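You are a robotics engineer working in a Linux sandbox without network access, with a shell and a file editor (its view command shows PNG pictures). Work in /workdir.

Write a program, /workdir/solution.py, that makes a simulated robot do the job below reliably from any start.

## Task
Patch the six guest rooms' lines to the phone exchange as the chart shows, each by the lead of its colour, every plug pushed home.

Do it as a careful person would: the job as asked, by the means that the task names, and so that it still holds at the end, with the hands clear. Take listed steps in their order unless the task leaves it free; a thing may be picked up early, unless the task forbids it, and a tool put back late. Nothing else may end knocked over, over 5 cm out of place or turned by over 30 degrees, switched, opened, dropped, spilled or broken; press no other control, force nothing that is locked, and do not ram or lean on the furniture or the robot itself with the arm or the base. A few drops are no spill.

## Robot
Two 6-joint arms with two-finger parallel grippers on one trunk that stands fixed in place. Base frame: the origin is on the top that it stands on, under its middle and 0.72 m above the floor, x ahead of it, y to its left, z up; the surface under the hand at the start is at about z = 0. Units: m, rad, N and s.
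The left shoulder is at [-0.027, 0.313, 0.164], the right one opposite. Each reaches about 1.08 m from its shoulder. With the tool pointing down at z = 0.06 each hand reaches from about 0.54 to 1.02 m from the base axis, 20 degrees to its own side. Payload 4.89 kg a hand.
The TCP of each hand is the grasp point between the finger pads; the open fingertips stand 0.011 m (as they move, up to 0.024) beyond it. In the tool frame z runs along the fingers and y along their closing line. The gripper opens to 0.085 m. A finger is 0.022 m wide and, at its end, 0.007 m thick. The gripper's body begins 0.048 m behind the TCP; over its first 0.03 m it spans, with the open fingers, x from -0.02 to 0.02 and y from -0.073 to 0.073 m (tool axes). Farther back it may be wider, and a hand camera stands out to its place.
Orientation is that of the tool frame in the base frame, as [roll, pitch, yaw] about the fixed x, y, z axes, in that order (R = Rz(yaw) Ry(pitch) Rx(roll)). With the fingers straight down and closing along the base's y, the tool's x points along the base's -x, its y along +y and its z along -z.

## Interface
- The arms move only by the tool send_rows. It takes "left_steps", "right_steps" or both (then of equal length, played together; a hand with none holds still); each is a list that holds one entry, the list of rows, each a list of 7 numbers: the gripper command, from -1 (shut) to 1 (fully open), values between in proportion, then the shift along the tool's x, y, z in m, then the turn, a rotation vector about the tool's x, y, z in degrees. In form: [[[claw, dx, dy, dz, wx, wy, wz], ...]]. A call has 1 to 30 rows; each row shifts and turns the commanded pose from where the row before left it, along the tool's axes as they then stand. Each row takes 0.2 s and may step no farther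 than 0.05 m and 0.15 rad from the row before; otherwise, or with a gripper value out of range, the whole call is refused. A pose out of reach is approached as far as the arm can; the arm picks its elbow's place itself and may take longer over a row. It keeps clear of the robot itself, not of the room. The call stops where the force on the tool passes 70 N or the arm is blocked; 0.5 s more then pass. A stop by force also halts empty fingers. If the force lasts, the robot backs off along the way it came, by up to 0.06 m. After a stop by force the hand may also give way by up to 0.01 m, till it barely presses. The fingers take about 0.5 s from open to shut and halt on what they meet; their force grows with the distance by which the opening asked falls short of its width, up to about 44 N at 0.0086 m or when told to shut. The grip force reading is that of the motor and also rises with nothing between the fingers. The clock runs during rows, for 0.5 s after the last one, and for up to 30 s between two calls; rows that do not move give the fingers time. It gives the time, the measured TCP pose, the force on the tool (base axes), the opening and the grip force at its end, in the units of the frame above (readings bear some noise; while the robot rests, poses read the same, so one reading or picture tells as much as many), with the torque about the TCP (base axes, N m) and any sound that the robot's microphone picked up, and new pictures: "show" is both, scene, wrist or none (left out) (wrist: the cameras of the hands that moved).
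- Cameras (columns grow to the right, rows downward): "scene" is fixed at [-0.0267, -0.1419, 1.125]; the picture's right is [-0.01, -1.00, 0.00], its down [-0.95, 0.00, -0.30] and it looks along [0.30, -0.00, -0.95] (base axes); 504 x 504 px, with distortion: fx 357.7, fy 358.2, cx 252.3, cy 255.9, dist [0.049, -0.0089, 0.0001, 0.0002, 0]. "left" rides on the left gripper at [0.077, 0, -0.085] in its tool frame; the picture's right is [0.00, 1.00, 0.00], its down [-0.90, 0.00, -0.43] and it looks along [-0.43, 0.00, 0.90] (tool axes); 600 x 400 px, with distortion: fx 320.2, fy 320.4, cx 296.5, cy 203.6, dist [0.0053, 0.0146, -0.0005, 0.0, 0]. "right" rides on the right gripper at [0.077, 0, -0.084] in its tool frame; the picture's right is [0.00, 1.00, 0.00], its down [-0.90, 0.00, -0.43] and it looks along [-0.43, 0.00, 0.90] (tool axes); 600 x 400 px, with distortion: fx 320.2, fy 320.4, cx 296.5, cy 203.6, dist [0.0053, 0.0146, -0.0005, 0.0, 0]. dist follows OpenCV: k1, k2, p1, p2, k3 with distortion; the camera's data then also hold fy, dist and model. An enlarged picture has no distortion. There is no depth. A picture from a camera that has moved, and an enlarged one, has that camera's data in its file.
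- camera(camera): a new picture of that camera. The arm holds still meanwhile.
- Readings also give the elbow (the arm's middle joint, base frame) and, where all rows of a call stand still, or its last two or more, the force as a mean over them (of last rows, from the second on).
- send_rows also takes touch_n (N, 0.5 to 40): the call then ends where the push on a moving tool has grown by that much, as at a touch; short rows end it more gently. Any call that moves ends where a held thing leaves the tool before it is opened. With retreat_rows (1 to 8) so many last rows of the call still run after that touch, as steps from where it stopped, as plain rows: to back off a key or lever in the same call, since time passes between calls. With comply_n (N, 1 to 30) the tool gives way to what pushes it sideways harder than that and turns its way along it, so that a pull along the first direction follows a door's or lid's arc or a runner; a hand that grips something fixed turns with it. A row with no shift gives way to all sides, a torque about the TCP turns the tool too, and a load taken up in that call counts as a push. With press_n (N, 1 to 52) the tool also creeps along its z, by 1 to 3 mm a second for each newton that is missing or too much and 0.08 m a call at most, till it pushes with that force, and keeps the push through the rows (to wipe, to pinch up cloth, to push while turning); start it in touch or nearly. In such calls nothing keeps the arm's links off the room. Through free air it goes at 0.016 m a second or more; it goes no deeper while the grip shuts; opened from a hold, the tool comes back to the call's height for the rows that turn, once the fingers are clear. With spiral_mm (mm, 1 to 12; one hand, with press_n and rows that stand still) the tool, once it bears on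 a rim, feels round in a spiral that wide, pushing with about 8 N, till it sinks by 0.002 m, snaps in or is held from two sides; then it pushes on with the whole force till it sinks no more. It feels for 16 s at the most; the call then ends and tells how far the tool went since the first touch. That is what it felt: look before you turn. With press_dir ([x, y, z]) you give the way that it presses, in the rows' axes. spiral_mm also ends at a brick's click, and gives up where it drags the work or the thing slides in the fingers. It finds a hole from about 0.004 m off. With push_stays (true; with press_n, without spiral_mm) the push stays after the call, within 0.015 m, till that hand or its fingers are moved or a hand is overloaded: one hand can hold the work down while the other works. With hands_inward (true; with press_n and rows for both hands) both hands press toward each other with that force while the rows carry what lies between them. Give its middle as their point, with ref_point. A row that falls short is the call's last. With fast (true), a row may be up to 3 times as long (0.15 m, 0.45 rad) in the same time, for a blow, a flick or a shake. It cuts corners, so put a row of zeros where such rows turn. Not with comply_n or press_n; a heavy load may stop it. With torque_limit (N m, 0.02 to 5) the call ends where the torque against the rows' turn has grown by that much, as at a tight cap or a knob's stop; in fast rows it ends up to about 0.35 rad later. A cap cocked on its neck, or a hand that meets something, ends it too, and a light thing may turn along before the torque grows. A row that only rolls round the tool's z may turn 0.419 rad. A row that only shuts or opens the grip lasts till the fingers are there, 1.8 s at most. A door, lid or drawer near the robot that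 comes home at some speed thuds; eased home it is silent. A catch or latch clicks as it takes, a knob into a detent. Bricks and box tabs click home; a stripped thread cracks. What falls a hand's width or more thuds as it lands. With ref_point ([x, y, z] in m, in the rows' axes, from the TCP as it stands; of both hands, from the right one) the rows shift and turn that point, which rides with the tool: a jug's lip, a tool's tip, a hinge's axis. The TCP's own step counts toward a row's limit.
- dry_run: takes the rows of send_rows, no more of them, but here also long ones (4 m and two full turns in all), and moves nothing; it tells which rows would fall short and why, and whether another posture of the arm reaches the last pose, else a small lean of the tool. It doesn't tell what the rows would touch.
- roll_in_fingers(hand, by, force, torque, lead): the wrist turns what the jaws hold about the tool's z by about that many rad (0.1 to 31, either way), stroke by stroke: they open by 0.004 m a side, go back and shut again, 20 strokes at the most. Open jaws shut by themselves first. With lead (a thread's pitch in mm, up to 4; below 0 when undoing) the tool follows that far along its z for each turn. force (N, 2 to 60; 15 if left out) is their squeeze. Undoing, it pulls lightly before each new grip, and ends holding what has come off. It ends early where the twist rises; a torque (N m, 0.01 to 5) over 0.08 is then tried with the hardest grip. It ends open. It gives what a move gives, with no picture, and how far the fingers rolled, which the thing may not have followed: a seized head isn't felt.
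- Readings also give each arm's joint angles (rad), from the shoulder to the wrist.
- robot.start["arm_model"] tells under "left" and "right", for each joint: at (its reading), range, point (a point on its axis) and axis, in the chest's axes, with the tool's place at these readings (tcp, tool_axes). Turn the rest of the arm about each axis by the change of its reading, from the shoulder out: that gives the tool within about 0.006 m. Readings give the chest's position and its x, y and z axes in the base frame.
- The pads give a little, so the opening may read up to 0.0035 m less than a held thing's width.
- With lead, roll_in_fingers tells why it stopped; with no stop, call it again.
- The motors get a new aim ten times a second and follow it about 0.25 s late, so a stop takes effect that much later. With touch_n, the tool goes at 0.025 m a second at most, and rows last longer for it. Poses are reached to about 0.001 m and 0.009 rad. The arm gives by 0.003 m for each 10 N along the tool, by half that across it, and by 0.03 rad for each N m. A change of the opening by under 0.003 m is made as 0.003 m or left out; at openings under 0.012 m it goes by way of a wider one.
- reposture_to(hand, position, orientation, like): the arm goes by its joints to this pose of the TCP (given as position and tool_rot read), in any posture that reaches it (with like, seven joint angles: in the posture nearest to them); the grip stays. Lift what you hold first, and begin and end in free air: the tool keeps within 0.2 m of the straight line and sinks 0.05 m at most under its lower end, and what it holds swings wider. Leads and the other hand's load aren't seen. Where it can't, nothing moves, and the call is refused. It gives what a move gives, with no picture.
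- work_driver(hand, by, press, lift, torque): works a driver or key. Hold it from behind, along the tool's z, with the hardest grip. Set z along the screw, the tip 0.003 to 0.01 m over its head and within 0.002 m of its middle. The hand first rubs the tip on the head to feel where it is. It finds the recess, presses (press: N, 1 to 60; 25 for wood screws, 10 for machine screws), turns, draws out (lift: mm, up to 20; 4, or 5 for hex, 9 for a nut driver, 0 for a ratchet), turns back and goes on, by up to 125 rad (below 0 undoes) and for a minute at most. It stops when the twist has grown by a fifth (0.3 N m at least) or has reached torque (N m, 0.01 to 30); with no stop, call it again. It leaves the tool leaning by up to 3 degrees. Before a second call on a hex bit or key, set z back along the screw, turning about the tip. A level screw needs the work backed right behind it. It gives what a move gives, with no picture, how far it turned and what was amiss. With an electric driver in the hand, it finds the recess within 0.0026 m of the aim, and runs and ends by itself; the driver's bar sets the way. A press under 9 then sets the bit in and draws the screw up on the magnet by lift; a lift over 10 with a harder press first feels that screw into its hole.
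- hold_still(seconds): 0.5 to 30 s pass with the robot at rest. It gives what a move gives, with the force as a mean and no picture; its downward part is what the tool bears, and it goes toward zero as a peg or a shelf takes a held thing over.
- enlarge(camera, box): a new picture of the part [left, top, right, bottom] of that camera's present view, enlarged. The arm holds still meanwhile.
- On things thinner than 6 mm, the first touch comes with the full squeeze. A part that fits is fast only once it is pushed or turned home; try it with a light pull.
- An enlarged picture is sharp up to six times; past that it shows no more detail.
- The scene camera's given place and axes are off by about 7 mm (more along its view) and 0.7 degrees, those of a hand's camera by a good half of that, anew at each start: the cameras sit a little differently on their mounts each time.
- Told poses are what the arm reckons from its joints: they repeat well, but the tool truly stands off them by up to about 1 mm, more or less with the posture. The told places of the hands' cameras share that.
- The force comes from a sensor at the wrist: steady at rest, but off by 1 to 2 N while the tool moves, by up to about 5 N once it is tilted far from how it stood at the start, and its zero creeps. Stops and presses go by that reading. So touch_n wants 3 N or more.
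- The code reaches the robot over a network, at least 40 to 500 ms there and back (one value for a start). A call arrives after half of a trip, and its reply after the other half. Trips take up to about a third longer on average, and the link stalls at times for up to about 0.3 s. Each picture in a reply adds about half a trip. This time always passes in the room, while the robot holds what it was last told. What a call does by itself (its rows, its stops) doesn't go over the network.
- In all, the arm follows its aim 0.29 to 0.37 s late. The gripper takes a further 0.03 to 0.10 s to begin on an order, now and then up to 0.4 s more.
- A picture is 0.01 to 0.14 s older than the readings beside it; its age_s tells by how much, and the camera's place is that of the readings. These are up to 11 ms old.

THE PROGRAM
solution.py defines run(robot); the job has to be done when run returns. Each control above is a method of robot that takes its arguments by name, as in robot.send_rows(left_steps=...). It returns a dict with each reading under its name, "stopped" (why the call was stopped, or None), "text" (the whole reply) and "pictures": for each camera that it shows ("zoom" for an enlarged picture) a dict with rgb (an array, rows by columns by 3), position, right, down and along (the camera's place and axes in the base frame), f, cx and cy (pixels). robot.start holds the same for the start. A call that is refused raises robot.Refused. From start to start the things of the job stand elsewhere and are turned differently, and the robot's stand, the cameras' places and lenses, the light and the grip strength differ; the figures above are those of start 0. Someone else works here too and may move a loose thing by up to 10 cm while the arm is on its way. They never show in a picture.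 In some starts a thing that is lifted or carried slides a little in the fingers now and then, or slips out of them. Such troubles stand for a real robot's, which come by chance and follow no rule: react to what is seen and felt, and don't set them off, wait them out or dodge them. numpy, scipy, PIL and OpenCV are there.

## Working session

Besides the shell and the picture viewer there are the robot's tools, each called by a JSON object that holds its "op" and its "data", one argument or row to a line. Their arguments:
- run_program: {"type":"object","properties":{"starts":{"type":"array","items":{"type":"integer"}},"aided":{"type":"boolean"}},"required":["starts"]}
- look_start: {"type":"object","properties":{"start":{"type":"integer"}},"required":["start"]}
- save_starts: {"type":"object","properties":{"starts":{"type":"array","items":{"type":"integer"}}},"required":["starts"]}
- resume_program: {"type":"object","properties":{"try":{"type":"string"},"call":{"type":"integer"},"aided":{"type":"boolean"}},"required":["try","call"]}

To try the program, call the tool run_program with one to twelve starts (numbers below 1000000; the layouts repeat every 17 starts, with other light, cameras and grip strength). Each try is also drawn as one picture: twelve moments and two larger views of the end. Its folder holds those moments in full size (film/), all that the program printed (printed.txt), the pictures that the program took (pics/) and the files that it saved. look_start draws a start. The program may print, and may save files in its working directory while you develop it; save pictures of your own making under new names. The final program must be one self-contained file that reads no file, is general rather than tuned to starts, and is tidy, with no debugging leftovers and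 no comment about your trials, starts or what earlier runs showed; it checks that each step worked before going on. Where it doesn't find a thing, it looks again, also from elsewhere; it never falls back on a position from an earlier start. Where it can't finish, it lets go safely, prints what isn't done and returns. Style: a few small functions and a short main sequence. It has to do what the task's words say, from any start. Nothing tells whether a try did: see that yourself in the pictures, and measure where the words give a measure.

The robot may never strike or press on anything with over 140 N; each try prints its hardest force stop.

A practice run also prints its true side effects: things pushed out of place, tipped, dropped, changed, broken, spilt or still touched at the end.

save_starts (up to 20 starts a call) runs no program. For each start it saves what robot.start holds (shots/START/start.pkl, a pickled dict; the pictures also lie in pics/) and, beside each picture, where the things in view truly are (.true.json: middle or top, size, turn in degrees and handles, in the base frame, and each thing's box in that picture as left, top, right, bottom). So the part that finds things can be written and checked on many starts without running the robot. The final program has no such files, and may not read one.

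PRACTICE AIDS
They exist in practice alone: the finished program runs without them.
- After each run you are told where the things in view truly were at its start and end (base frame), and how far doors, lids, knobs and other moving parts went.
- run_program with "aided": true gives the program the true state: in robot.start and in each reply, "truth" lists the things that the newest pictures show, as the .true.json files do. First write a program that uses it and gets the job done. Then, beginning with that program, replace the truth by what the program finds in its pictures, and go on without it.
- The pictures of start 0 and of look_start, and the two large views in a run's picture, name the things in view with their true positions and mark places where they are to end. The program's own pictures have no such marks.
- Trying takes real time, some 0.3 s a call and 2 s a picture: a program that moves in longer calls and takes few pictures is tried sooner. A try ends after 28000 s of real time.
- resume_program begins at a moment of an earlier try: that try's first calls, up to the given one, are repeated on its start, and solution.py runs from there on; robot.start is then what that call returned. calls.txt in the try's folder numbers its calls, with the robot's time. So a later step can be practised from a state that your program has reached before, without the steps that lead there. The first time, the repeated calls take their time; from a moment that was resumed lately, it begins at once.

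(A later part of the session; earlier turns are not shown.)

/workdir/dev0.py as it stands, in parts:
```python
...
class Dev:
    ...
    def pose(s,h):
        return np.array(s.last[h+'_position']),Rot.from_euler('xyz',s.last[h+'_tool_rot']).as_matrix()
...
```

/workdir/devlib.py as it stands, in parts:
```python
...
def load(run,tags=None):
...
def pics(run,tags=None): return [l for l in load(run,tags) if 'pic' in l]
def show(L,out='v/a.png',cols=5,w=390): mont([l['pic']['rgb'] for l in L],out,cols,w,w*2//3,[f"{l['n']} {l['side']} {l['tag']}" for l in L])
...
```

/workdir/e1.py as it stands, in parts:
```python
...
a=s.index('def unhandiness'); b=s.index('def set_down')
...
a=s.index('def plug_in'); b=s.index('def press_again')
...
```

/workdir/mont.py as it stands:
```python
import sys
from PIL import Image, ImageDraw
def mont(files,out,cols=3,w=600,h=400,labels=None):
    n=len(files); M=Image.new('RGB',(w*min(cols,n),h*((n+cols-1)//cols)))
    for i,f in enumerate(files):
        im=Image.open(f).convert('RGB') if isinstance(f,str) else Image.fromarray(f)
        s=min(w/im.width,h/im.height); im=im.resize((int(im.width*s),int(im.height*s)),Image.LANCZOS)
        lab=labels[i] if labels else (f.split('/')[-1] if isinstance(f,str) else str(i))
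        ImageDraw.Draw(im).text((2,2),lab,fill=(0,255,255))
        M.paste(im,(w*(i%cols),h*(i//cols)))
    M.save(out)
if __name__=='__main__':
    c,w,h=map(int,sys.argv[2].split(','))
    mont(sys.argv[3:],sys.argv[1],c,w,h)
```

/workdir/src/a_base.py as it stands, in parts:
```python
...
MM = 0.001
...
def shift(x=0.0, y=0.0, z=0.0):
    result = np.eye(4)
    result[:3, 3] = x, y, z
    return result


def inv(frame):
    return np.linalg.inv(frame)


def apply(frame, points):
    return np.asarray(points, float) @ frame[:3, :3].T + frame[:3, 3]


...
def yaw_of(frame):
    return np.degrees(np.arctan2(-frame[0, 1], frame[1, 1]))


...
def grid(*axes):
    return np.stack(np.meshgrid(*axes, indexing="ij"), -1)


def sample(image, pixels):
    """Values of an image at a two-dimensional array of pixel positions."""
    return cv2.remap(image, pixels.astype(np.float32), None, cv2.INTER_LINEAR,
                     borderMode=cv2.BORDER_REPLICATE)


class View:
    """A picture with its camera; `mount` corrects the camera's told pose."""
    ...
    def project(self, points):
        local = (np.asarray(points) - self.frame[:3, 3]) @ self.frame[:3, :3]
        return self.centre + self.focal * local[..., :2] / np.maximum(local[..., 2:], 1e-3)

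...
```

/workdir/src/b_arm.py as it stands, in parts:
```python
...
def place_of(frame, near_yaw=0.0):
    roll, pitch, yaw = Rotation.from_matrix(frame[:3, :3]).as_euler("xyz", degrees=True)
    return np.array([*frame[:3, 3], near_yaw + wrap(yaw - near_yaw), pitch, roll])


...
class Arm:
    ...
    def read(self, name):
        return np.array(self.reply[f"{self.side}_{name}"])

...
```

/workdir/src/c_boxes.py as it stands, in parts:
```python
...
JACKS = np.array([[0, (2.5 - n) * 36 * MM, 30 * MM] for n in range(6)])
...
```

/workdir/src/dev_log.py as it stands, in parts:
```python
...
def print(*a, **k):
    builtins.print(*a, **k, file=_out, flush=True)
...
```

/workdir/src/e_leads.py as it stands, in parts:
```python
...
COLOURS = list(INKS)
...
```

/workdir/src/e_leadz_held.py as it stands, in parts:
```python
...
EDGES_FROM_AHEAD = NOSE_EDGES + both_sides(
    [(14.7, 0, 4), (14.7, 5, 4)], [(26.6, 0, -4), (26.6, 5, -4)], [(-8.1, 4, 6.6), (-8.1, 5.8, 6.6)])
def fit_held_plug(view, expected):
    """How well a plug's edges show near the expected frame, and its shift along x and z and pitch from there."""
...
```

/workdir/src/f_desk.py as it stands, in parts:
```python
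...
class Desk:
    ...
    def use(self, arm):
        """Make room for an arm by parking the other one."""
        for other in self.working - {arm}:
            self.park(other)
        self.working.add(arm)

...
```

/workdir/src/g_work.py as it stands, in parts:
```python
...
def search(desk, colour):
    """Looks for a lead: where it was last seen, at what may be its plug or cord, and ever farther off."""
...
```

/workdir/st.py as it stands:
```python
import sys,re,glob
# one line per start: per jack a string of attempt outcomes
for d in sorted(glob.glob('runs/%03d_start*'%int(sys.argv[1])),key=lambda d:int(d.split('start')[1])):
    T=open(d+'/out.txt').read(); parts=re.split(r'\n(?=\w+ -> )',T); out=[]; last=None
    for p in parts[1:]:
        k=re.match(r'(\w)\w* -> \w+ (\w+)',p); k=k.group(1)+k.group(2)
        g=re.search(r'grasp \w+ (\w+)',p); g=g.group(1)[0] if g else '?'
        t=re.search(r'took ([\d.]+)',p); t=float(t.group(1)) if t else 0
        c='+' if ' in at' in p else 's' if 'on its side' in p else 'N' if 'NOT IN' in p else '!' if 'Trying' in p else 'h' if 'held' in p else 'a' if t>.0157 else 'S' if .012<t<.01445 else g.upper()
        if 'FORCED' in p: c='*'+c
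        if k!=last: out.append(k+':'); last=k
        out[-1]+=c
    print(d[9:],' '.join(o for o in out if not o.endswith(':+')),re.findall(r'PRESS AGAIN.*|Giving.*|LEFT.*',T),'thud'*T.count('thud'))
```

```bash
cd /workdir && cp -r src src_v7 && cat devlib.py t20.py t21.py t22.py ed.py; head -12 runs/023_start34/out.txt; python3 st.py 23; python3 st.py 21
```

```text
import glob,pickle,sys,time,re
for f in sorted(glob.glob('/workdir/src/[a-z]_*.py')): exec(compile(open(f).read(),f,'exec'))
from mont import mont
np.set_printoptions(precision=2,suppress=True,linewidth=220)
def load(run,tags=None):
    out=[]
    for name in sorted(glob.glob((run if '/' in run else 'runs/'+run)+'/log*.pkl')):
        f=open(name,'rb')
        while True:
            try: l=pickle.load(f)
            except EOFError: break
            if 'pic' in l:
                if tags and not l['tag'].startswith(tags): continue
                l['pic']['rgb']=cv2.imdecode(l['pic']['rgb'],1)
            elif out and out[-1]['n']==l['n']:
                l.pop('tag'); out[-1].update(l); continue
            else: continue
            out.append(l)
    return out
def pics(run,tags=None): return [l for l in load(run,tags) if 'pic' in l]
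def show(L,out='v/a.png',cols=5,w=390): mont([l['pic']['rgb'] for l in L],out,cols,w,w*2//3,[f"{l['n']} {l['side']} {l['tag']}" for l in L])
PAL=np.array([(255,0,0),(255,220,0),(0,200,0),(0,80,255),(170,0,220),(255,255,255),(160,90,20),(70,70,70),(0,0,0)],np.uint8)
def draw_plug(im,v,F,col=(0,255,255)):
    for part in (BODY,NOSE,BOOT):
        cv2.polylines(im,[cv2.convexHull(np.round(v.project(apply(F,part))*16).astype(np.int32))],True,col,1,cv2.LINE_AA,4)
def sight_of(l):
    sol=[]
    for pl,pt,*c in l['solids']:
        q=Solid.__new__(Solid); q.planes,q.points,q.coloured=pl,pt.astype(float),(c[0] if c else len(sol)>1); sol.append(q)
    return Sight(View(l['pic'],l['mount']),l['tint'],sol)
def annotated(l):
    if l['tag'] not in('survey','hover') or l['tint'] is None: return [l['pic']['rgb']]
    S=sight_of(l); im=S.view.rgb.astype(np.uint8)
    for p in S.plugs:
        draw_plug(im,S.view,p.frame); cv2.putText(im,f'{COLOURS[p.colour][0]}{p.score:.2f}',tuple(S.view.project(p.frame[:3,3]).astype(int)+15),0,.6,(0,255,255),2)
    return [im,PAL[S.labels]]
_so=sight_of
def sight_of(l):
    sol=[]
    for pl,pt,*c in l['solids']:
        q=Solid.__new__(Solid); q.planes,q.points,q.coloured=pl,pt.astype(float),(c[0] if c else len(sol)>1); sol.append(q)
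    if sum(not q.coloured for q in sol)<3:
        class A: gap=l['state'][l['side']+'_finger_gap']; frame=l['hand']
        sol+=[*CAMERA_POLE,*finger_solids(A)]
    return Sight(View(l['pic'],l['mount']),l['tint'],sol)
def desk_at(run,n):
    """Desk rebuilt from a log at picture n (dry runs always pass)."""
    L=pics(run); l=[x for x in L if x['n']>=n and 'solids' in x][0]
    st=pickle.load(open('shots/0/start.pkl','rb'))
    class Fake:
        Refused=KeyError; start=st; tag=''; n=0; state={'time':0}
        def camera(s,camera): return {'pictures':{camera:st['pictures'][camera]}}
        def dry_run(s,**k): return {'text':''}
        def note(s,**k): pass
    desk=Desk(Fake())
    for a in desk.arms: a.boxes=l['boxes']; a.reply=l['state']; a.table_tint=l['tint']; a.aim=a.place_for(a.frame)
    desk.middle=l['boxes'][0]@shift(y=-BOX_SPACING/2); desk.solids=[]
    for pl,pt,c in l['solids'][:3]:
        q=Solid.__new__(Solid); q.planes,q.points,q.coloured=pl,pt.astype(float),c; desk.solids.append(q)
    arm=desk.arms[l['side']=='right']; desk.working={arm}; arm.gap=l['state'][l['side']+'_finger_gap']
    desk.wanted={Jack(b,k):c for c,ks in enumerate([(0,1),(1,0),(2,4),(3,2),(5,3),(4,5)]) for b,k in enumerate(ks)}
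    T=open('runs/'+run+'/out.txt').read()
    for m in re.finditer(r"reach (\w+) (\[.*\])",T):
        for j,s in zip(ALL_JACKS,eval(m.group(2))): desk.hands[j]+=[(desk.arms[m.group(1)=='right'],JACK_GRIPS[int(i)]) for i in s]
    for p in re.split(r'\n(?=\w+ -> )',T)[1:]:
        m=re.match(r'\w+ -> (\w+ \w+)  call (\d+)',p)
        if int(m.group(2))<l['n']-12 and ' in at' in p: desk.seat([j for j in ALL_JACKS if str(j)==m.group(1)][0])
    S=sight_of(l); desk.overview=S
    return desk,S,l
from devlib import *
# jack template scores on the exchange for several templates
def scores(view, box, w):
    cell=.25*MM; outside = np.max(np.abs(grid(np.arange(-44, 45), np.arange(-36, 37))) * cell - JACK_HALF_SIZE, -1)
    hole, rim = outside < 0, np.abs(outside) < 0.5 * MM; inner=outside<-.5*MM
    t=detail(rim-0.25*hole if w is None else rim-w*inner,2,14); room=30
    face = grid([0], np.arange(-44 - room, 45 + room), np.arange(-36 - room, 37 + room))[0] * cell; g=log_grey(view)
    r=[peak(cv2.matchTemplate(detail(sample(g,view.project(apply(box,j+face))),1.5,14),t,cv2.TM_CCOEFF_NORMED)) for j in JACKS]
    return np.array([[s,*((a-room)*.25)] for s,a in r])
for d in sorted(glob.glob('runs/023*')):
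    L=[]
    f=open(d+'/log.pkl','rb')
    while len(L)<24:
        l=pickle.load(f)
        if 'pic' in l: l['pic']['rgb']=cv2.imdecode(l['pic']['rgb'],1); L.append(l)
    for side in('left','right'):
        M=[l for l in L if l['side']==side and l.get('boxes') is not None]; last=M[-1]; out=[]
        V=[View(l['pic'],last['mount']) for l in M if not l['tag'] and l['pic'].get('dist') is None]
        V=[v for v in V if v.shows(apply(last['boxes'][1],JACKS)).all()]
        for w in(None,.6,1.2):
            r=np.vstack([scores(v,last['boxes'][1],w) for v in V]); out.append(f'{r[:,0].min():.2f} {r[:,0].mean():.2f} z{r[:,2].mean():+.2f}')
        print(d[14:],side[0],len(V),' | '.join(out))
from devlib import *
desk,S,l=desk_at('023_start45',1104); arm=desk.arms[1]; arm.gap=0
for x in np.arange(.29,-.1,-.04):
    F=pose(apply(desk.middle,(x,-.391,.085)),-13); print(round(x,2),round(desk.room(arm,F,0),3),end='; ')
print(desk.local(desk.solids[2].points).min(0),desk.local(desk.solids[2].points).max(0))
R=[]
for d in glob.glob('runs/02[13]_*'):
    for p in re.split(r'\n(?=\w+ -> )',open(d+'/out.txt').read())[1:]:
        m=re.search(r'held (\S+) x (\S+) z (\S+) pitch (\S+)',p)
        if m and ' in at' in p: R.append((float(m[1]),d[5:8],d[14:],p[:3],float(m[2]),float(m[3]),float(m[4]),re.search('in at (.*)',p)[1]))
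print(len(R)); [print(r) for r in sorted(R)[:12]]
from devlib import *
L=[l for l in pics('023_start45','held') if l['grip'][1,1]<0][:8]; show(L,cols=4,w=480)
def sub(f,a,b,n=1):
    f=f if '/' in f or f.endswith('.py') else __import__('glob').glob(f'/workdir/src/{f}*.py')[0]
    s=open(f).read(); assert a in s,(f,a); open(f,'w').write(s.replace(a,b,n))
boxes 0.46 [ 0.3125 -0.1475] -0.0
   !! 9 ['left hand out of reach, approached as far as the arm can: row 2 (row 2: the arm would meet the other arm; short by 0.008 m and 0.0 rad)']
boxes 0.58 [ 0.3125 -0.1475] -0.0
calibrated left [6, 6, 6, 6, 0, 0, 0, 0] 0.2 [ 0.3083 -0.1484 -0.    ]
fits [0.8  0.66 0.84] chart 0.76 [ 0.4739 -0.1265] 3.0000000000000004 {'purple': (5, 3), 'white': (4, 5), 'blue': (3, 2), 'green': (2, 4), 'yellow': (1, 0), 'red': (0, 1)}
reach left ['012345', '012345', '012345', '012345', '012345', '012345', '012345', '012345', '012345', '012345', '012345', '012345']
calibrated right [6, 6, 6, 6, 6, 6, 6, 6] 0.26 [ 0.3043 -0.1497  0.0001]
reach right ['012345', '012345', '012345', '012345', '012345', '012345', '012345', '012345', '012345', '012', '012345', '1245']
breaks {'red': 1.0, 'yellow': 0.0, 'green': 3.0, 'blue': 0.0, 'purple': 0.0, 'white': 0.0}
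purple -> room 116  call 243 t 115.0
  grasp left direct score 0.84 [-13. 290.   7.] [7. 0. 0.] 0.02 
  took 0.0147 32.6
start34 pD:*!Bhhhhhhaaaa bC:*Bhhhhhhhhhhh yA:*BhhhhhhhhhsB w115:*B+ r111:*C+ g113:*C+ pD:*!!!C! ["LEFT ['exchange A', 'exchange C', 'exchange D'] 2320 4200.3"] 
start35 p116:*R+ pD:*R+ yA:*C+ b114:C+ bC:*B+ w115:*B+ g113:*B+ rB:*R+ r111:*B+ ['LEFT [] 727 1379.9'] 
start36 pD:*R+ bC:*R+ yA:*R+ g113:*R+ w115:*R+ r111:*R+ ['LEFT [] 670 1310.0'] 
start37 p116:*RCssBSs!SsS+ pD:*C+ yA:*R+ bC:*B+ g113:*!+ r111:*B+ w115:*R+ ['LEFT [] 886 1572.5'] 
start39 p116:*R+ pD:*RhsBsBs!s!s! yA:*B+ bC:*R+ w115:*B+ gE:!!C!CssB+ g113:*B+ r111:*R+ pD:*RhsSs!BsBsBs*B+ ['PRESS AGAIN room 115 0.010860899533532354', 'LEFT [] 1518 2785.8'] thudthudthudthudthudthud
start41 pD:*Bh+ bC:*R+ yA:*B+ g113:*B+ r111:*B+ w115:*R+ ['LEFT [] 733 1425.9'] 
start42 pD:*R+ yA:*R+ b114:C+ bC:*R+ g113:*R+ w115:*R+ rB:CssB+ r111:*R+ ['LEFT [] 755 1423.2'] thudthudthud
start43 p116:*R+ pD:*R+ bC:*B+ yA:*B+ r111:*R+ w115:*R+ g113:*B+ ['LEFT [] 684 1270.8'] 
start45 b114:*R+*CC+ y112:+*RR+ pD:*R+ w115:*R+ g113:*B+ rB:*RDDDDDD+ r111:*RsBhhhhhhhhh*BRhhhRhhChhR*Bhhhhh ['PRESS AGAIN exchange F 0.01094780352804874', "LEFT ['room 111'] 2053 4742.6"] thud
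start46 y112:!+ yA:*R+ p116:C+ pD:*C+ b114:C+ bC:*R+ gE:*R+ g113:*B+ wF:C+ w115:*B+ r111:*!+ ['LEFT [] 782 1395.5'] 
start48 pD:*B+ yA:*R+ bC:*B+ g113:*!R+ r111:*R+ wF:*R+ w115:*R+ ['LEFT [] 745 1359.5'] 
start50 pD:*R+ bC:*R+ yA:*B+ r111:*R+ w115:*B+ g113:*R+ ['LEFT [] 669 1147.7'] 
start11 b114:R!!CRs!C+ bC:!!Cs!sB!!!!! y112:!!! [] thud
start17 r111:RNNhh!h!!N!! g113:sBsBsB!!!! ['PRESS AGAIN exchange F 0.008894580359002858', "LEFT ['room 111', 'room 113'] 1291 2501.2"] thud
start19  ['LEFT [] 550 1028.7'] 
start20  ['LEFT [] 545 1118.4'] 
start21 p116:!!C+ ['LEFT [] 590 1025.8'] 
start22 yA:RsB!!!!!!!!! b114:!!!!!!!!!!!! wF:!!!!!!!!!!!! [] 
start23 pD:C+ ['LEFT [] 575 1283.6'] 
start24 rB:!+ r111:sB!!+ ['LEFT [] 687 1163.3'] 
start27 r111:R+ ['LEFT [] 568 987.9'] 
start30 r111:CR+ ['LEFT [] 572 1208.5'] 
start31 g113:!CCC!!h!!CC! g113:!!!!!C ["LEFT ['room 113'] 1315 2586.4"] 
start32 pD:R+ ['LEFT [] 554 954.8'] 
```

```bash
cd /workdir && cat > t23.py <<'E'
from devlib import *
def first(d,k=24):
    L=[]; f=open(d+'/log.pkl','rb')
    while len(L)<k:
        l=pickle.load(f)
        if 'pic' in l: l['pic']['rgb']=cv2.imdecode(l['pic']['rgb'],1); L.append(l)
    return L
if __name__=='__main__':
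    L=first('runs/023_start34'); ims=[]; lab=[]
    for l in L:
        if l['side']!='left' or l['n']>40: continue
        v=View(l['pic'],l.get('mount',np.eye(4))); im=v.rgb.astype(np.uint8).copy()
        if l.get('boxes') is not None:
            for b in l['boxes']:
                for p in v.project(apply(b,JACKS)): cv2.circle(im,tuple(p.astype(int)),3,(255,0,0),-1)
            print(l['n'],[ (place_of(b)*[1e3,1e3,1e3,1,1,1]).round(1) for b in l['boxes']],(place_of(l['mount'])*[1e3,1e3,1e3,1,1,1]).round(1))
        ims.append(im); lab.append(str(l['n']))
    mont(ims,'v/a.png',4,480,320,lab)
    l=[l for l in L if l['side']=='right'][-1]; print([ (place_of(b)*[1e3,1e3,1e3,1,1,1]).round(1) for b in l['boxes']])
    print([ (t['name'],t.get('centre'),t.get('yaw')) for t in L[3]['truth'] if 'phone' not in t['name'] or 'exch' in t['name']])
E
python3 t23.py
```

```text
14 [array([312.5, -30.5,   0. ,   0. ,   0. ,   0. ]), array([ 312.5, -264.5,    0. ,    0. ,    0. ,    0. ])] [0. 0. 0. 0. 0. 0.]
17 [array([310.1, -30.2,   0. ,   0.4,   0. ,  -0. ]), array([ 312.5, -264.5,    0. ,    0. ,    0. ,    0. ])] [-0.  -2.3  2.9  0.1  0.   0.1]
20 [array([303.9, -32.8,   0. ,   0.3,   0. ,  -0. ]), array([ 312.5, -264.5,    0. ,    0. ,    0. ,    0. ])] [-2.3 -6.6 -1.4  0.1 -0.   0.1]
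23 [array([303.9, -32.5,  -0.1,   0.3,   0. ,  -0. ]), array([ 312.5, -264.5,    0. ,    0. ,    0. ,    0. ])] [-2.  -7.  -1.3  0.2 -0.   0. ]
26 [array([304.1, -32.4,  -0.1,   0.2,   0. ,  -0. ]), array([ 312.5, -264.5,    0. ,    0. ,    0. ,    0. ])] [-1.7 -6.8 -1.4  0.2 -0.1  0. ]
29 [array([304.1, -32.4,  -0.1,   0.2,   0. ,  -0. ]), array([ 312.5, -264.5,    0. ,    0. ,    0. ,    0. ])] [-1.7 -6.8 -1.4  0.2 -0.1  0. ]
32 [array([304.1, -32.4,  -0.1,   0.2,   0. ,  -0. ]), array([ 312.5, -264.5,    0. ,    0. ,    0. ,    0. ])] [-1.7 -6.8 -1.4  0.2 -0.1  0. ]
35 [array([304.1, -32.4,  -0.1,   0.2,   0. ,  -0. ]), array([ 312.5, -264.5,    0. ,    0. ,    0. ,    0. ])] [-1.7 -6.8 -1.4  0.2 -0.1  0. ]
38 [array([304.1, -32.4,  -0.1,   0.2,   0. ,  -0. ]), array([ 312.5, -264.5,    0. ,    0. ,    0. ,    0. ])] [-1.7 -6.8 -1.4  0.2 -0.1  0. ]
[array([304.3, -32.8,   0.1,   0.1,  -0. ,  -0. ]), array([ 304.4, -266.7,   -0. ,    0.1,    0. ,   -0. ])]
[('red patch lead', [0.367, -0.47, 0.003], None), ('yellow patch lead', [0.204, 0.278, 0.003], None), ('green patch lead', [0.234, -0.487, 0.003], None), ('blue patch lead', [0.371, 0.198, 0.003], None), ('white patch lead', [0.22, -0.561, 0.004], None), ('purple patch lead', [0.186, 0.111, 0.003], None)]
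```

View /workdir/v/a.png

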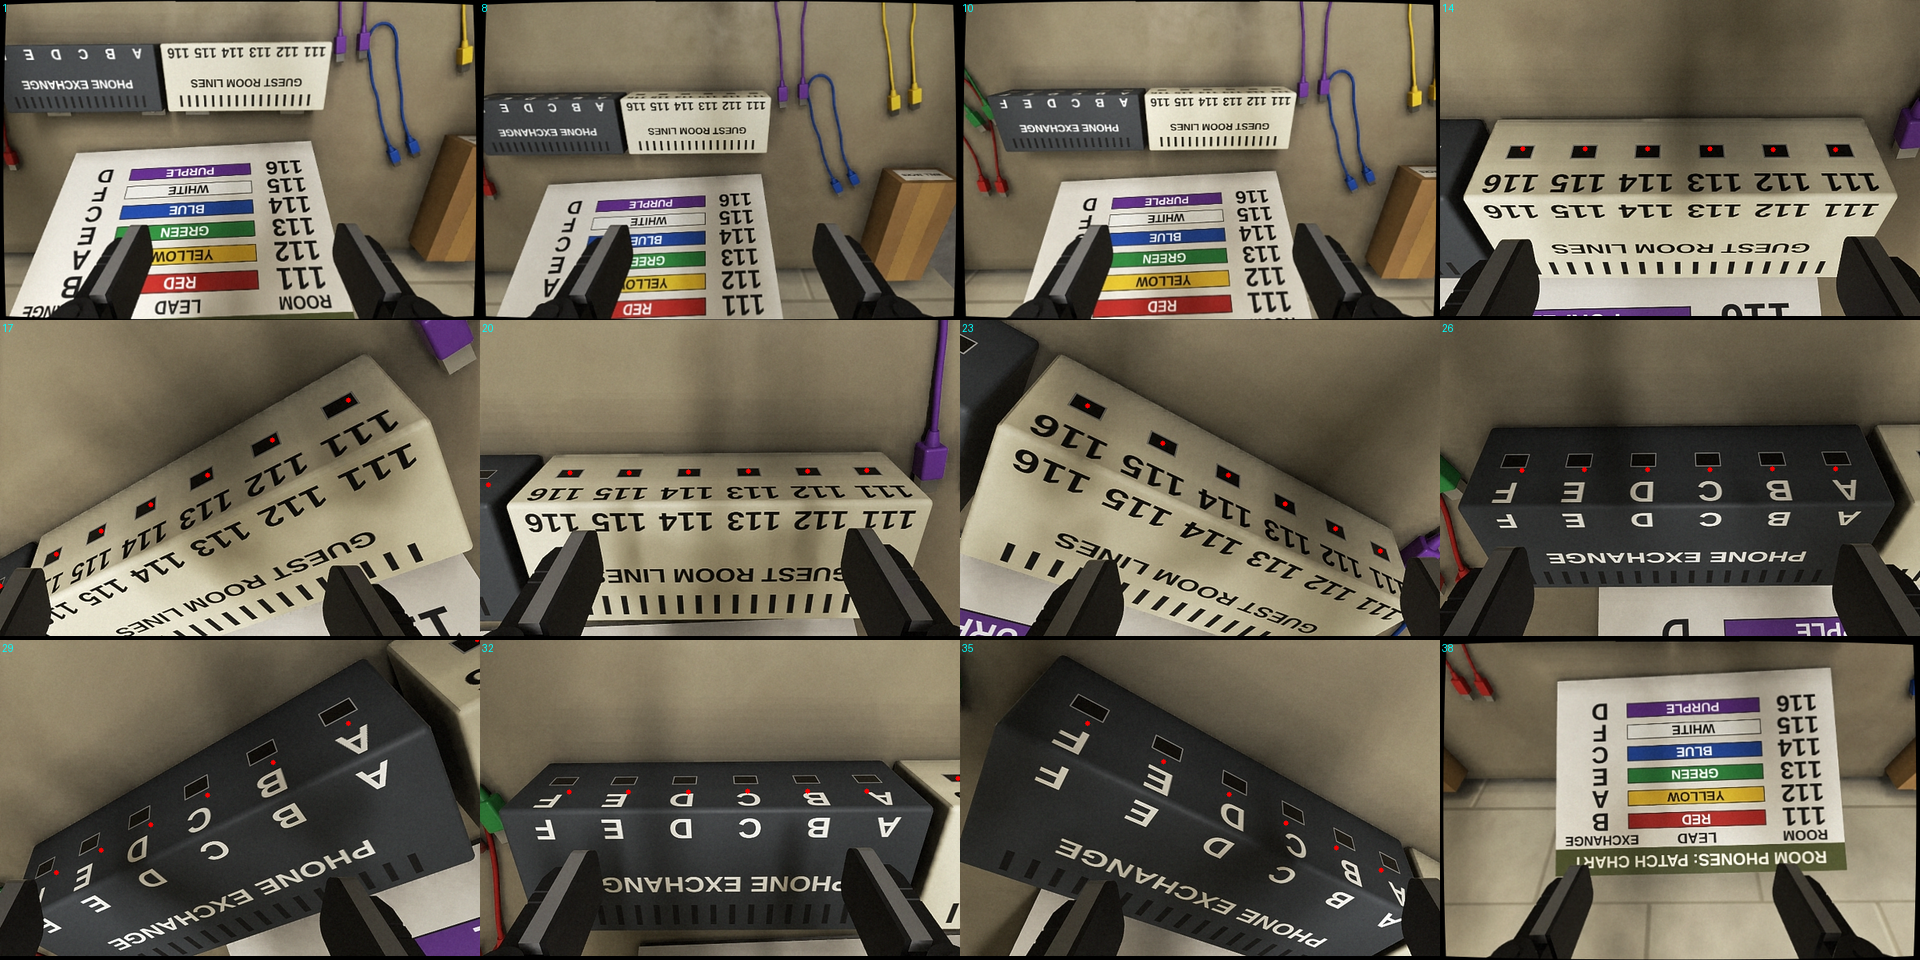

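```bash
cd /workdir && cat > t24.py <<'E'
import glob,re
R=[]
for d in sorted(glob.glob('runs/0*_start*')):
    try: T=open(d+'/out.txt').read()
    except: continue
    for p in re.split(r'\n(?=\w+ -> )',T)[1:]:
        m=re.search(r'held (\S+) .*true \[.*\] (\S+)',p)
        if m:
            try: t=float(m[2])
            except: t=-1
            if t>60 or 'NOT IN' in p: print(d[5:],p.split('\n')[0],m[1],t,'IN' if ' in at' in p else 'NOTIN' if 'NOT IN' in p else '-')
E
python3 t24.py | tail -70; python3 - <<'E'
from devlib import *
L=pics('023_start45','held')
print([t for t in L[-1]['truth'] if 'red' in t['name']])
E
```

```text
023_start43 red -> exchange B  call 468 t 702.0 0.73 90.0 IN
023_start43 red -> room 111  call 510 t 812.2 0.24 88.0 IN
023_start43 white -> exchange F  call 534 t 886.9 0.37 93.0 IN
023_start43 white -> room 115  call 573 t 985.5 -0.07 90.0 IN
023_start43 green -> exchange E  call 597 t 1057.9 0.58 90.0 IN
023_start43 green -> room 113  call 641 t 1163.2 0.16 90.0 IN
023_start45 blue -> room 114  call 351 t 283.2 0.74 85.0 IN
023_start45 blue -> room 114  call 612 t 576.7 0.50 90.0 IN
023_start45 yellow -> room 112  call 653 t 643.0 0.99 90.0 IN
023_start45 yellow -> room 112  call 814 t 911.4 0.12 90.0 IN
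023_start45 white -> exchange F  call 932 t 1217.5 0.67 90.0 IN
023_start45 white -> room 115  call 976 t 1325.4 0.48 90.0 IN
023_start45 green -> exchange E  call 1011 t 1405.3 0.59 90.0 IN
023_start45 green -> room 113  call 1058 t 1512.3 0.54 90.0 IN
023_start45 red -> exchange B  call 1199 t 1877.4 0.85 90.0 IN
023_start45 red -> room 111  call 1289 t 2074.7 -0.47 90.0 -
023_start45 red -> room 111  call 1317 t 2185.2 -0.27 88.0 -
023_start45 red -> room 111  call 1342 t 2289.7 -0.48 86.0 -
023_start45 red -> room 111  call 1367 t 2394.0 -0.36 86.0 -
023_start45 red -> room 111  call 1399 t 2507.8 -0.49 85.0 -
023_start45 red -> room 111  call 1424 t 2606.3 -0.41 84.0 -
023_start45 red -> room 111  call 1452 t 2708.3 -0.43 85.0 -
023_start45 red -> room 111  call 1482 t 2819.0 -0.46 84.0 -
023_start45 red -> room 111  call 1507 t 2925.6 -0.38 85.0 -
023_start45 red -> room 111  call 1612 t 3193.7 -0.39 84.0 -
023_start45 red -> room 111  call 1640 t 3295.3 -0.45 84.0 -
023_start45 red -> room 111  call 1665 t 3398.5 -0.41 85.0 -
023_start45 red -> room 111  call 1715 t 3571.0 -0.48 84.0 -
023_start45 red -> room 111  call 1741 t 3679.0 -0.55 84.0 -
023_start45 red -> room 111  call 1787 t 3841.9 -0.53 85.0 -
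023_start45 red -> room 111  call 1812 t 3943.9 -0.41 85.0 -
023_start45 red -> room 111  call 1899 t 4179.8 -0.35 86.0 -
023_start45 red -> room 111  call 1931 t 4297.3 -0.47 85.0 -
023_start45 red -> room 111  call 1956 t 4394.4 -0.50 85.0 -
023_start45 red -> room 111  call 1981 t 4493.3 -0.46 84.0 -
023_start45 red -> room 111  call 2006 t 4594.4 -0.45 85.0 -
023_start46 yellow -> room 112  call 250 t 150.1 0.51 90.0 IN
023_start46 yellow -> exchange A  call 291 t 253.2 0.87 90.0 IN
023_start46 purple -> room 116  call 331 t 359.5 0.40 88.0 IN
023_start46 purple -> exchange D  call 394 t 470.8 0.76 91.0 IN
023_start46 blue -> room 114  call 446 t 578.6 0.55 90.0 IN
023_start46 blue -> exchange C  call 486 t 674.6 0.86 92.0 IN
023_start46 green -> exchange E  call 528 t 782.5 0.60 92.0 IN
023_start46 green -> room 113  call 579 t 897.1 0.25 90.0 IN
023_start46 white -> exchange F  call 619 t 1002.3 0.67 90.0 IN
023_start46 white -> room 115  call 670 t 1110.4 -0.02 90.0 IN
023_start46 red -> exchange B  call 697 t 1189.4 0.78 90.0 IN
023_start46 red -> room 111  call 738 t 1290.5 0.29 90.0 IN
023_start48 yellow -> room 112  call 321 t 332.3 0.22 90.0 IN
023_start48 yellow -> exchange A  call 360 t 427.4 0.85 90.0 IN
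023_start48 blue -> room 114  call 384 t 492.8 0.36 90.0 IN
023_start48 blue -> exchange C  call 434 t 611.3 0.68 90.0 IN
023_start48 green -> exchange E  call 459 t 673.1 0.59 90.0 IN
023_start48 green -> room 113  call 532 t 837.8 0.22 90.0 IN
023_start48 red -> exchange B  call 563 t 927.1 0.84 90.0 IN
023_start48 red -> room 111  call 613 t 1037.9 0.41 90.0 IN
023_start48 white -> exchange F  call 657 t 1150.6 0.34 90.0 IN
023_start48 white -> room 115  call 702 t 1252.5 0.08 90.0 IN
023_start50 purple -> room 116  call 241 t 101.6 0.30 90.0 IN
023_start50 purple -> exchange D  call 281 t 210.8 0.69 90.0 IN
023_start50 blue -> room 114  call 308 t 298.2 0.31 90.0 IN
023_start50 blue -> exchange C  call 348 t 390.3 0.73 90.0 IN
023_start50 yellow -> room 112  call 372 t 453.4 0.14 90.0 IN
023_start50 yellow -> exchange A  call 416 t 551.3 0.89 90.0 IN
023_start50 red -> exchange B  call 440 t 613.5 0.95 90.0 IN
023_start50 red -> room 111  call 482 t 714.3 0.38 90.0 IN
023_start50 white -> exchange F  call 507 t 779.0 0.83 90.0 IN
023_start50 white -> room 115  call 554 t 884.7 0.01 90.0 IN
023_start50 green -> exchange E  call 584 t 961.6 0.81 90.0 IN
023_start50 green -> room 113  call 628 t 1057.1 0.31 90.0 IN
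[{'name': 'red patch lead', 'centre': [0.124, 0.188, 0.064], 'corners': [[0.106, 0.082, 0.055], [0.173, 0.086, 0.03], [0.161, 0.357, 0.088], [0.143, 0.354, 0.087]], 'top_z': 0.088}, {'name': 'red phone plug', 'centre': [0.194, 0.087, 0.03], 'size': [0.015, 0.014, 0.047], 'yaw': -89.0, 'tilt': 91, 'foot_top_z': [0.022, 0.037]}, {'name': 'red phone plug', 'centre': [0.183, 0.357, 0.086], 'size': [0.015, 0.014, 0.047], 'yaw': -91.0, 'tilt': 85, 'foot_top_z': [0.077, 0.095]}]
```

```bash
cd /workdir && python3 t24.py | grep NOTIN; cat > t22.py <<'E'
from devlib import *
A=[l for l in pics('021_start17','held') if l['colour']==0][:4]
B=[l for l in pics('023_start45','held') if l['colour'] in(0,1)][:8]
show(A+B,cols=4,w=480)
E
python3 t22.py
```

```text
016_start12 green -> room 113  call 485 t 769.2 0.39 90.0 NOTIN
016_start12 green -> room 113  call 547 t 933.8 0.05 77.0 NOTIN
018_start18 yellow -> exchange A  call 358 t 474.8 -0.24 109.0 NOTIN
021_start17 red -> room 111  call 452 t 649.0 0.19 72.0 NOTIN
021_start17 red -> room 111  call 536 t 818.2 -0.38 63.0 NOTIN
021_start17 red -> room 111  call 800 t 1473.5 -0.44 36.0 NOTIN
```

View /workdir/v/a.png

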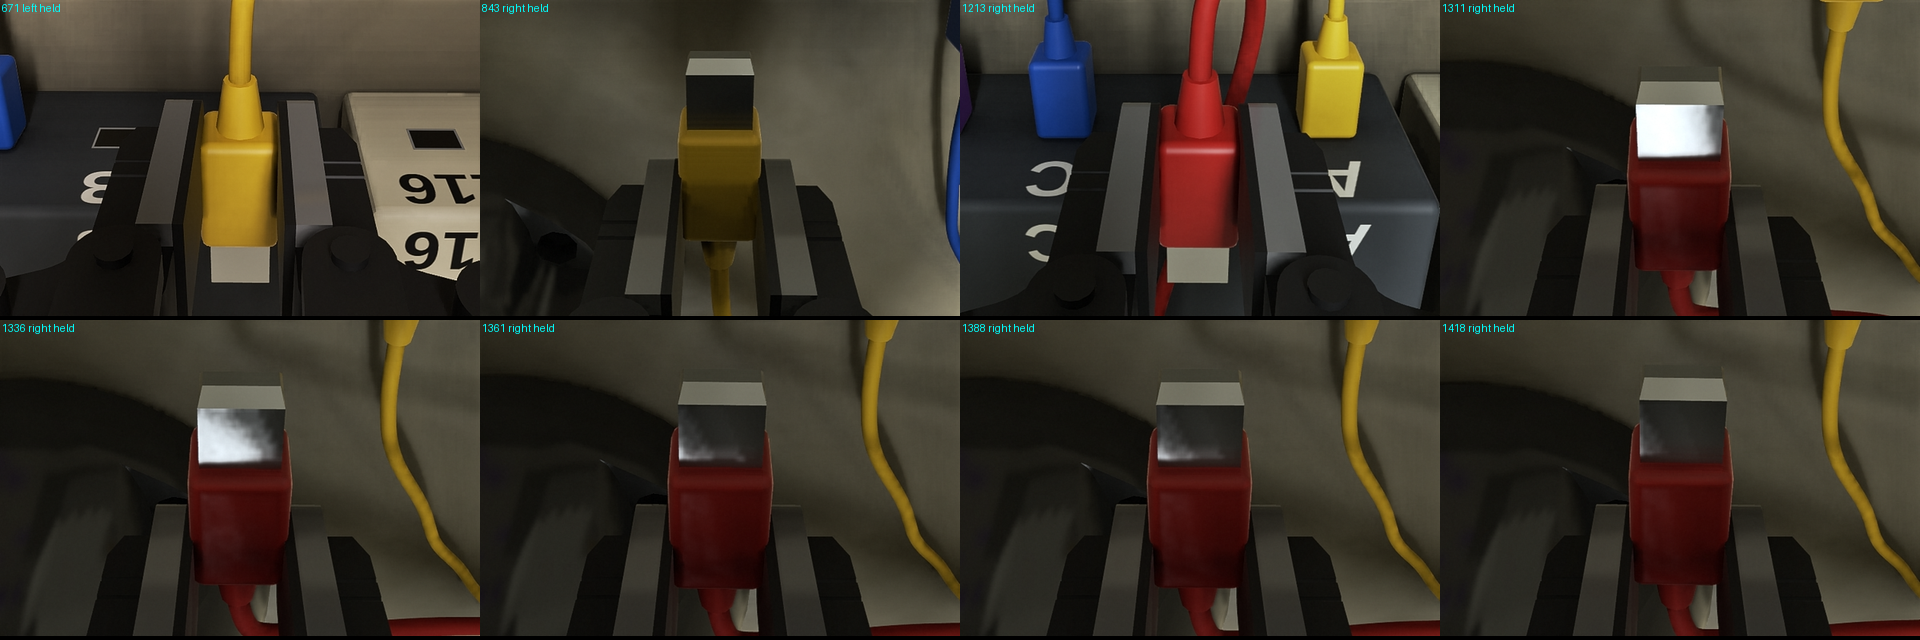

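```bash
cd /workdir && cat > t22.py <<'E'
from devlib import *
B=[l for l in pics('023_start45','held') if l['grip'][1,1]<0]
ims=[];lab=[]
for l in B[:3]+B[8:11]:
    v=View(l['pic'],l['mount']); E=l['hand']@inv(l['grip']); s,x,z,p=fit_held_plug(v,E)
    t=min([t for t in l['truth'] if COLOURS[l['colour']]+' phone' in t['name']],key=lambda t:np.linalg.norm(t['centre']-E[:3,3]))
    print(l['n'],place_of(l['grip']).round(3),round(s,2),x*1e3,z*1e3,p,apply(inv(E),t['centre'])*1e3-[4.8,0,0],t['tilt'],place_of(E)[3:])
    im=(255*(v.rgb/255)**.6).astype(np.uint8).copy()
    for F,c in((E,(0,255,0)),(E@pose((x,0,z),pitch=p),(0,200,255))):
        for e in EDGES_FROM_AHEAD:
            a,b=v.project(apply(F,np.array(e)*MM)).astype(int); cv2.line(im,tuple(a),tuple(b),c,1)
    ims.append(im); lab.append(str(l['n']))
mont(ims,'v/a.png',3,640,427,lab)
E
python3 t22.py; ls runs | tr '\n' ' '; df -h . | tail -1
```

```text
843 [  -0.    0.    0. -180.    0.    0.] 0.12 -0.3999999999999999 -2.0 1.2999999999999998 [2.   0.24 0.15] 90 [ 0.   -0.29 -0.38]
1311 [  -0.01    0.      0.   -180.    -15.      0.  ] -0.47 -0.6500000000000001 0.3 -0.39999999999999997 [-0.36  0.2   0.48] 90 [-0.08  0.01  0.31]
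1336 [  -0.01    0.      0.   -180.    -15.      0.  ] -0.27 2.05 1.7 -5.3 [ 1.46 -0.29  0.15] 88 [ 0.01 -0.22 -0.03]
1501 [  -0.01    0.      0.   -180.    -15.      0.  ] -0.46 -4.25 -3.9 11.8 [3.38 0.36 0.81] 84 [0.15 0.13 0.31]
1526 [  -0.01    0.      0.   -180.    -15.      0.  ] -0.38 -5.0 -4.4 11.9 [2.5  0.26 0.57] 85 [-0.08 -0.1  -0.14]
1631 [  -0.01    0.      0.   -180.    -15.      0.  ] -0.39 -1.25 -4.0 12.1 [6.23 0.77 1.46] 84 [0.11 0.3  0.02]
002_start0 003_start0 004_start0 005_start0 006_start0 007_start103 007_start105 007_start108 007_start113 008_start102 008_start106 008_start107 008_start109 008_start110 008_start113 008_start114 008_start116 008_start118 009_start11 010_start11 011_start0 011_start11 011_start3 012_start0 013_start11 014_start11 015_start0 015_start1 015_start11 015_start2 015_start3 015_start5 015_start6 015_start7 016_start10 016_start11 016_start12 016_start13 016_start14 016_start15 016_start16 016_start4 016_start8 016_start9 017_start12 018_start11 018_start12 018_start16 018_start18 018_start21 018_start25 018_start26 018_start31 019_start0 019_start13 019_start14 019_start2 020_start0 020_start13 020_start14 021_start11 021_start17 021_start19 021_start20 021_start21 021_start22 021_start23 021_start24 021_start27 021_start30 021_start31 021_start32 022_start0 022_start13 022_start2 023_start34 023_start35 023_start36 023_start37 023_start39 023_start41 023_start42 023_start43 023_start45 023_start46 023_start48 023_start50 /dev/vda        252G  3.5G   78G   5% /
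```

View /workdir/v/a.png

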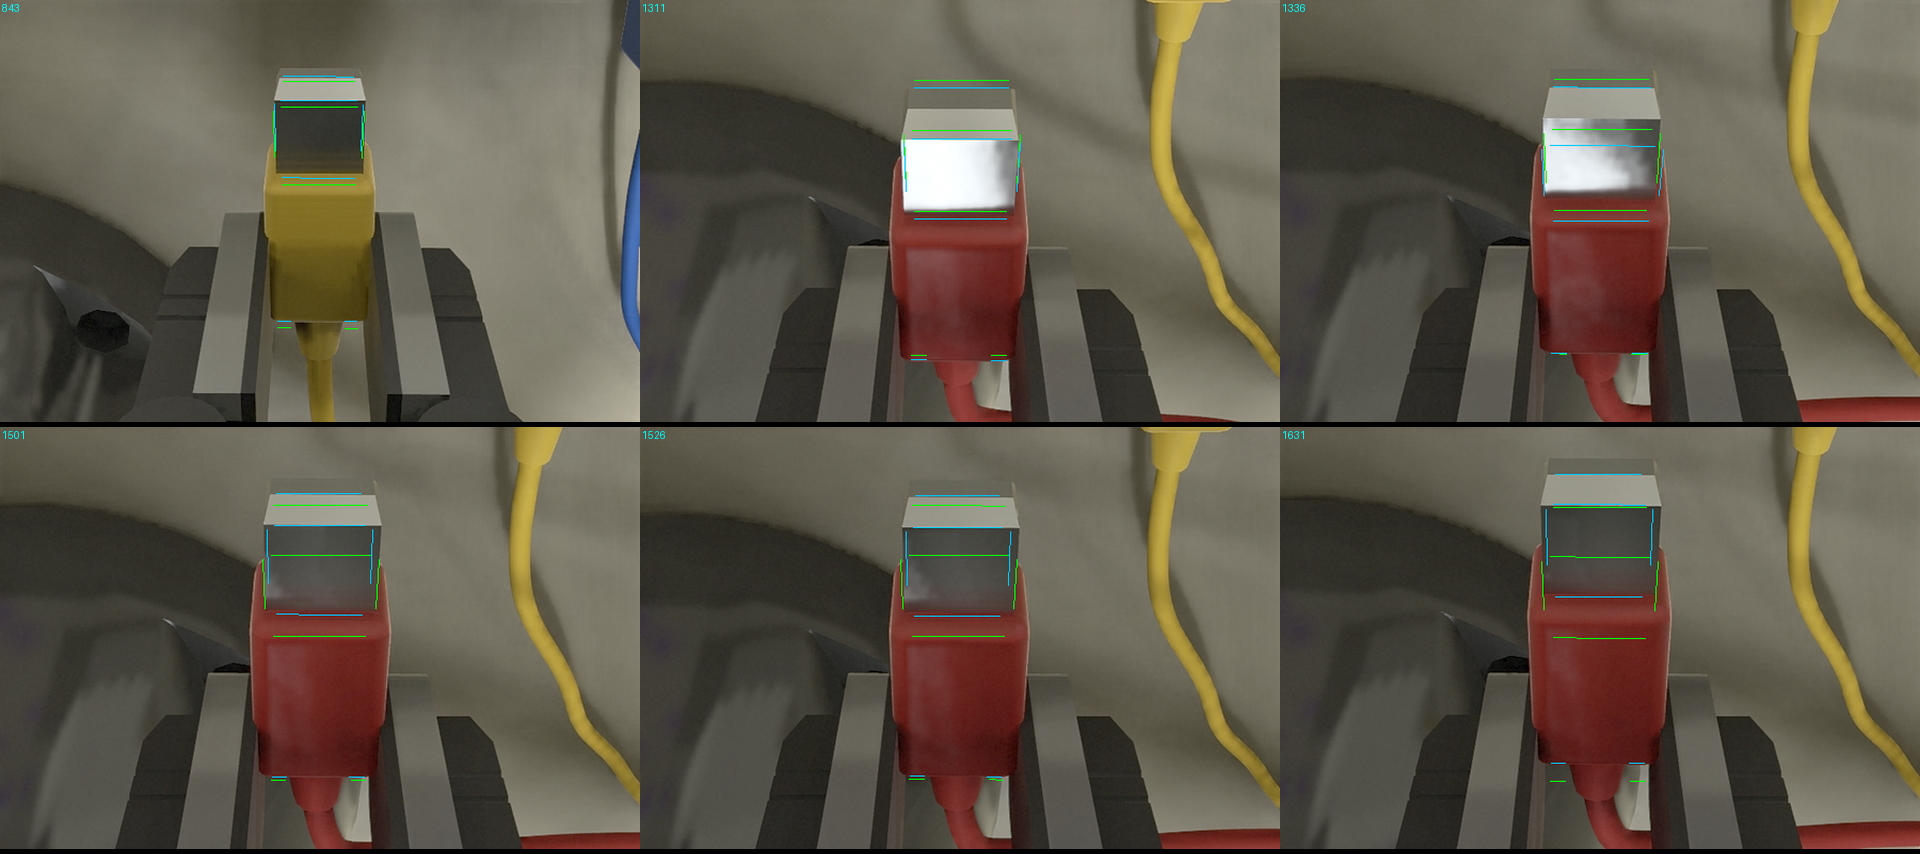

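```bash
cd /workdir && ls runs/*/log.pkl | wc -l; ls runs/*/log.pkl | tr '\n' ' '; cat > t25.py <<'E'
from devlib import *
import multiprocessing as mp
def get(d):
    return [dict(l,run=d) for l in pics(d,'held') if 'grip' in l]
if __name__=='__main__':
    ds=[d.split('/')[1] for d in glob.glob('runs/0*/log.pkl') if int(d[5:8])>=15]
    H=sum(mp.Pool(4).map(get,ds),[])
    for l in H: l['pic']['rgb']=cv2.imencode('.png',l['pic']['rgb'])[1]
    pickle.dump(H,open('held.pkl','wb')); print(len(H),[(l['run'],l['n']) for l in H if l['grip'][1,1]<0])
E
python3 t25.py; nproc
```

```text
71
runs/002_start0/log.pkl runs/003_start0/log.pkl runs/004_start0/log.pkl runs/005_start0/log.pkl runs/006_start0/log.pkl runs/007_start103/log.pkl runs/007_start105/log.pkl runs/007_start108/log.pkl runs/007_start113/log.pkl runs/008_start102/log.pkl runs/008_start106/log.pkl runs/008_start107/log.pkl runs/008_start109/log.pkl runs/008_start110/log.pkl runs/008_start113/log.pkl runs/008_start114/log.pkl runs/008_start116/log.pkl runs/008_start118/log.pkl runs/011_start0/log.pkl runs/011_start3/log.pkl runs/015_start0/log.pkl runs/015_start2/log.pkl runs/015_start3/log.pkl runs/015_start5/log.pkl runs/015_start6/log.pkl runs/015_start7/log.pkl runs/016_start10/log.pkl runs/016_start12/log.pkl runs/016_start13/log.pkl runs/016_start14/log.pkl runs/016_start15/log.pkl runs/016_start4/log.pkl runs/016_start8/log.pkl runs/016_start9/log.pkl runs/017_start12/log.pkl runs/018_start16/log.pkl runs/018_start18/log.pkl runs/018_start25/log.pkl runs/018_start26/log.pkl runs/019_start0/log.pkl runs/019_start13/log.pkl runs/019_start14/log.pkl runs/019_start2/log.pkl runs/020_start0/log.pkl runs/020_start13/log.pkl runs/020_start14/log.pkl runs/021_start11/log.pkl runs/021_start19/log.pkl runs/021_start20/log.pkl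 runs/021_start21/log.pkl runs/021_start22/log.pkl runs/021_start23/log.pkl runs/021_start24/log.pkl runs/021_start27/log.pkl runs/021_start30/log.pkl runs/021_start32/log.pkl runs/022_start0/log.pkl runs/022_start13/log.pkl runs/022_start2/log.pkl runs/023_start34/log.pkl runs/023_start35/log.pkl runs/023_start36/log.pkl runs/023_start37/log.pkl runs/023_start39/log.pkl runs/023_start41/log.pkl runs/023_start42/log.pkl runs/023_start43/log.pkl runs/023_start45/log.pkl runs/023_start46/log.pkl runs/023_start48/log.pkl runs/023_start50/log.pkl 468 [('023_start45', 843), ('023_start45', 1311), ('023_start45', 1336), ('023_start45', 1361), ('023_start45', 1388), ('023_start45', 1418), ('023_start45', 1443), ('023_start45', 1471), ('023_start45', 1501), ('023_start45', 1526), ('023_start45', 1631), ('023_start45', 1659), ('023_start45', 1684), ('023_start45', 1735), ('023_start45', 1762), ('023_start45', 1806), ('023_start45', 1833), ('023_start45', 1920), ('023_start45', 1950), ('023_start45', 1975), ('023_start45', 2000), ('023_start45', 2027)]
2
```

```bash
cd /workdir && cat > t26.py <<'E'
from devlib import *
import matplotlib; matplotlib.use('Agg'); import matplotlib.pyplot as plt
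H=[l for l in pickle.load(open('held.pkl','rb')) if l['grip'][1,1]<0]
def true_frame(l):
    E=l['hand']@inv(l['grip'])
    t=min([t for t in l['truth'] if COLOURS[l['colour']]+' phone' in t['name']],key=lambda t:np.linalg.norm(t['centre']-E[:3,3]))
    return E,pose(t['centre'],yaw_of(E),t['tilt']-90)@shift(-4.8*MM)
if __name__=='__main__':
  for l in H[:14]:
    l['pic']['rgb']=cv2.imdecode(l['pic']['rgb'],1); v=View(l['pic'],l['mount']); E,T=true_frame(l)
    xs=np.arange(-16,42,.1); P=apply(T,grid(xs*MM,np.linspace(-3,3,13)*MM,[4*MM])[:,:,0])
    g=np.linalg.norm(np.gradient(ndimage.gaussian_filter1d(sample(np.sqrt(v.rgb),v.project(P)).mean(1),1.5,axis=0),axis=0),axis=1)
    pk=[i for i in range(1,len(g)-1) if g[i]>g[i-1] and g[i]>=g[i+1] and g[i]>.06 and xs[i]>8]
    print(l['n'],((inv(T)@v.frame)[:3,3]*1e3).round(),[(round(xs[i],1),round(g[i],2)) for i in pk])
E
python3 t26.py 2>&1 | sed 's/np.float[0-9]*//g'
```

```text
Traceback (most recent call last):
  File "/workdir/t26.py", line 2, in <module>
    import matplotlib; matplotlib.use('Agg'); import matplotlib.pyplot as plt
    ^^^^^^^^^^^^^^^^^
ModuleNotFoundError: No module named 'matplotlib'
```

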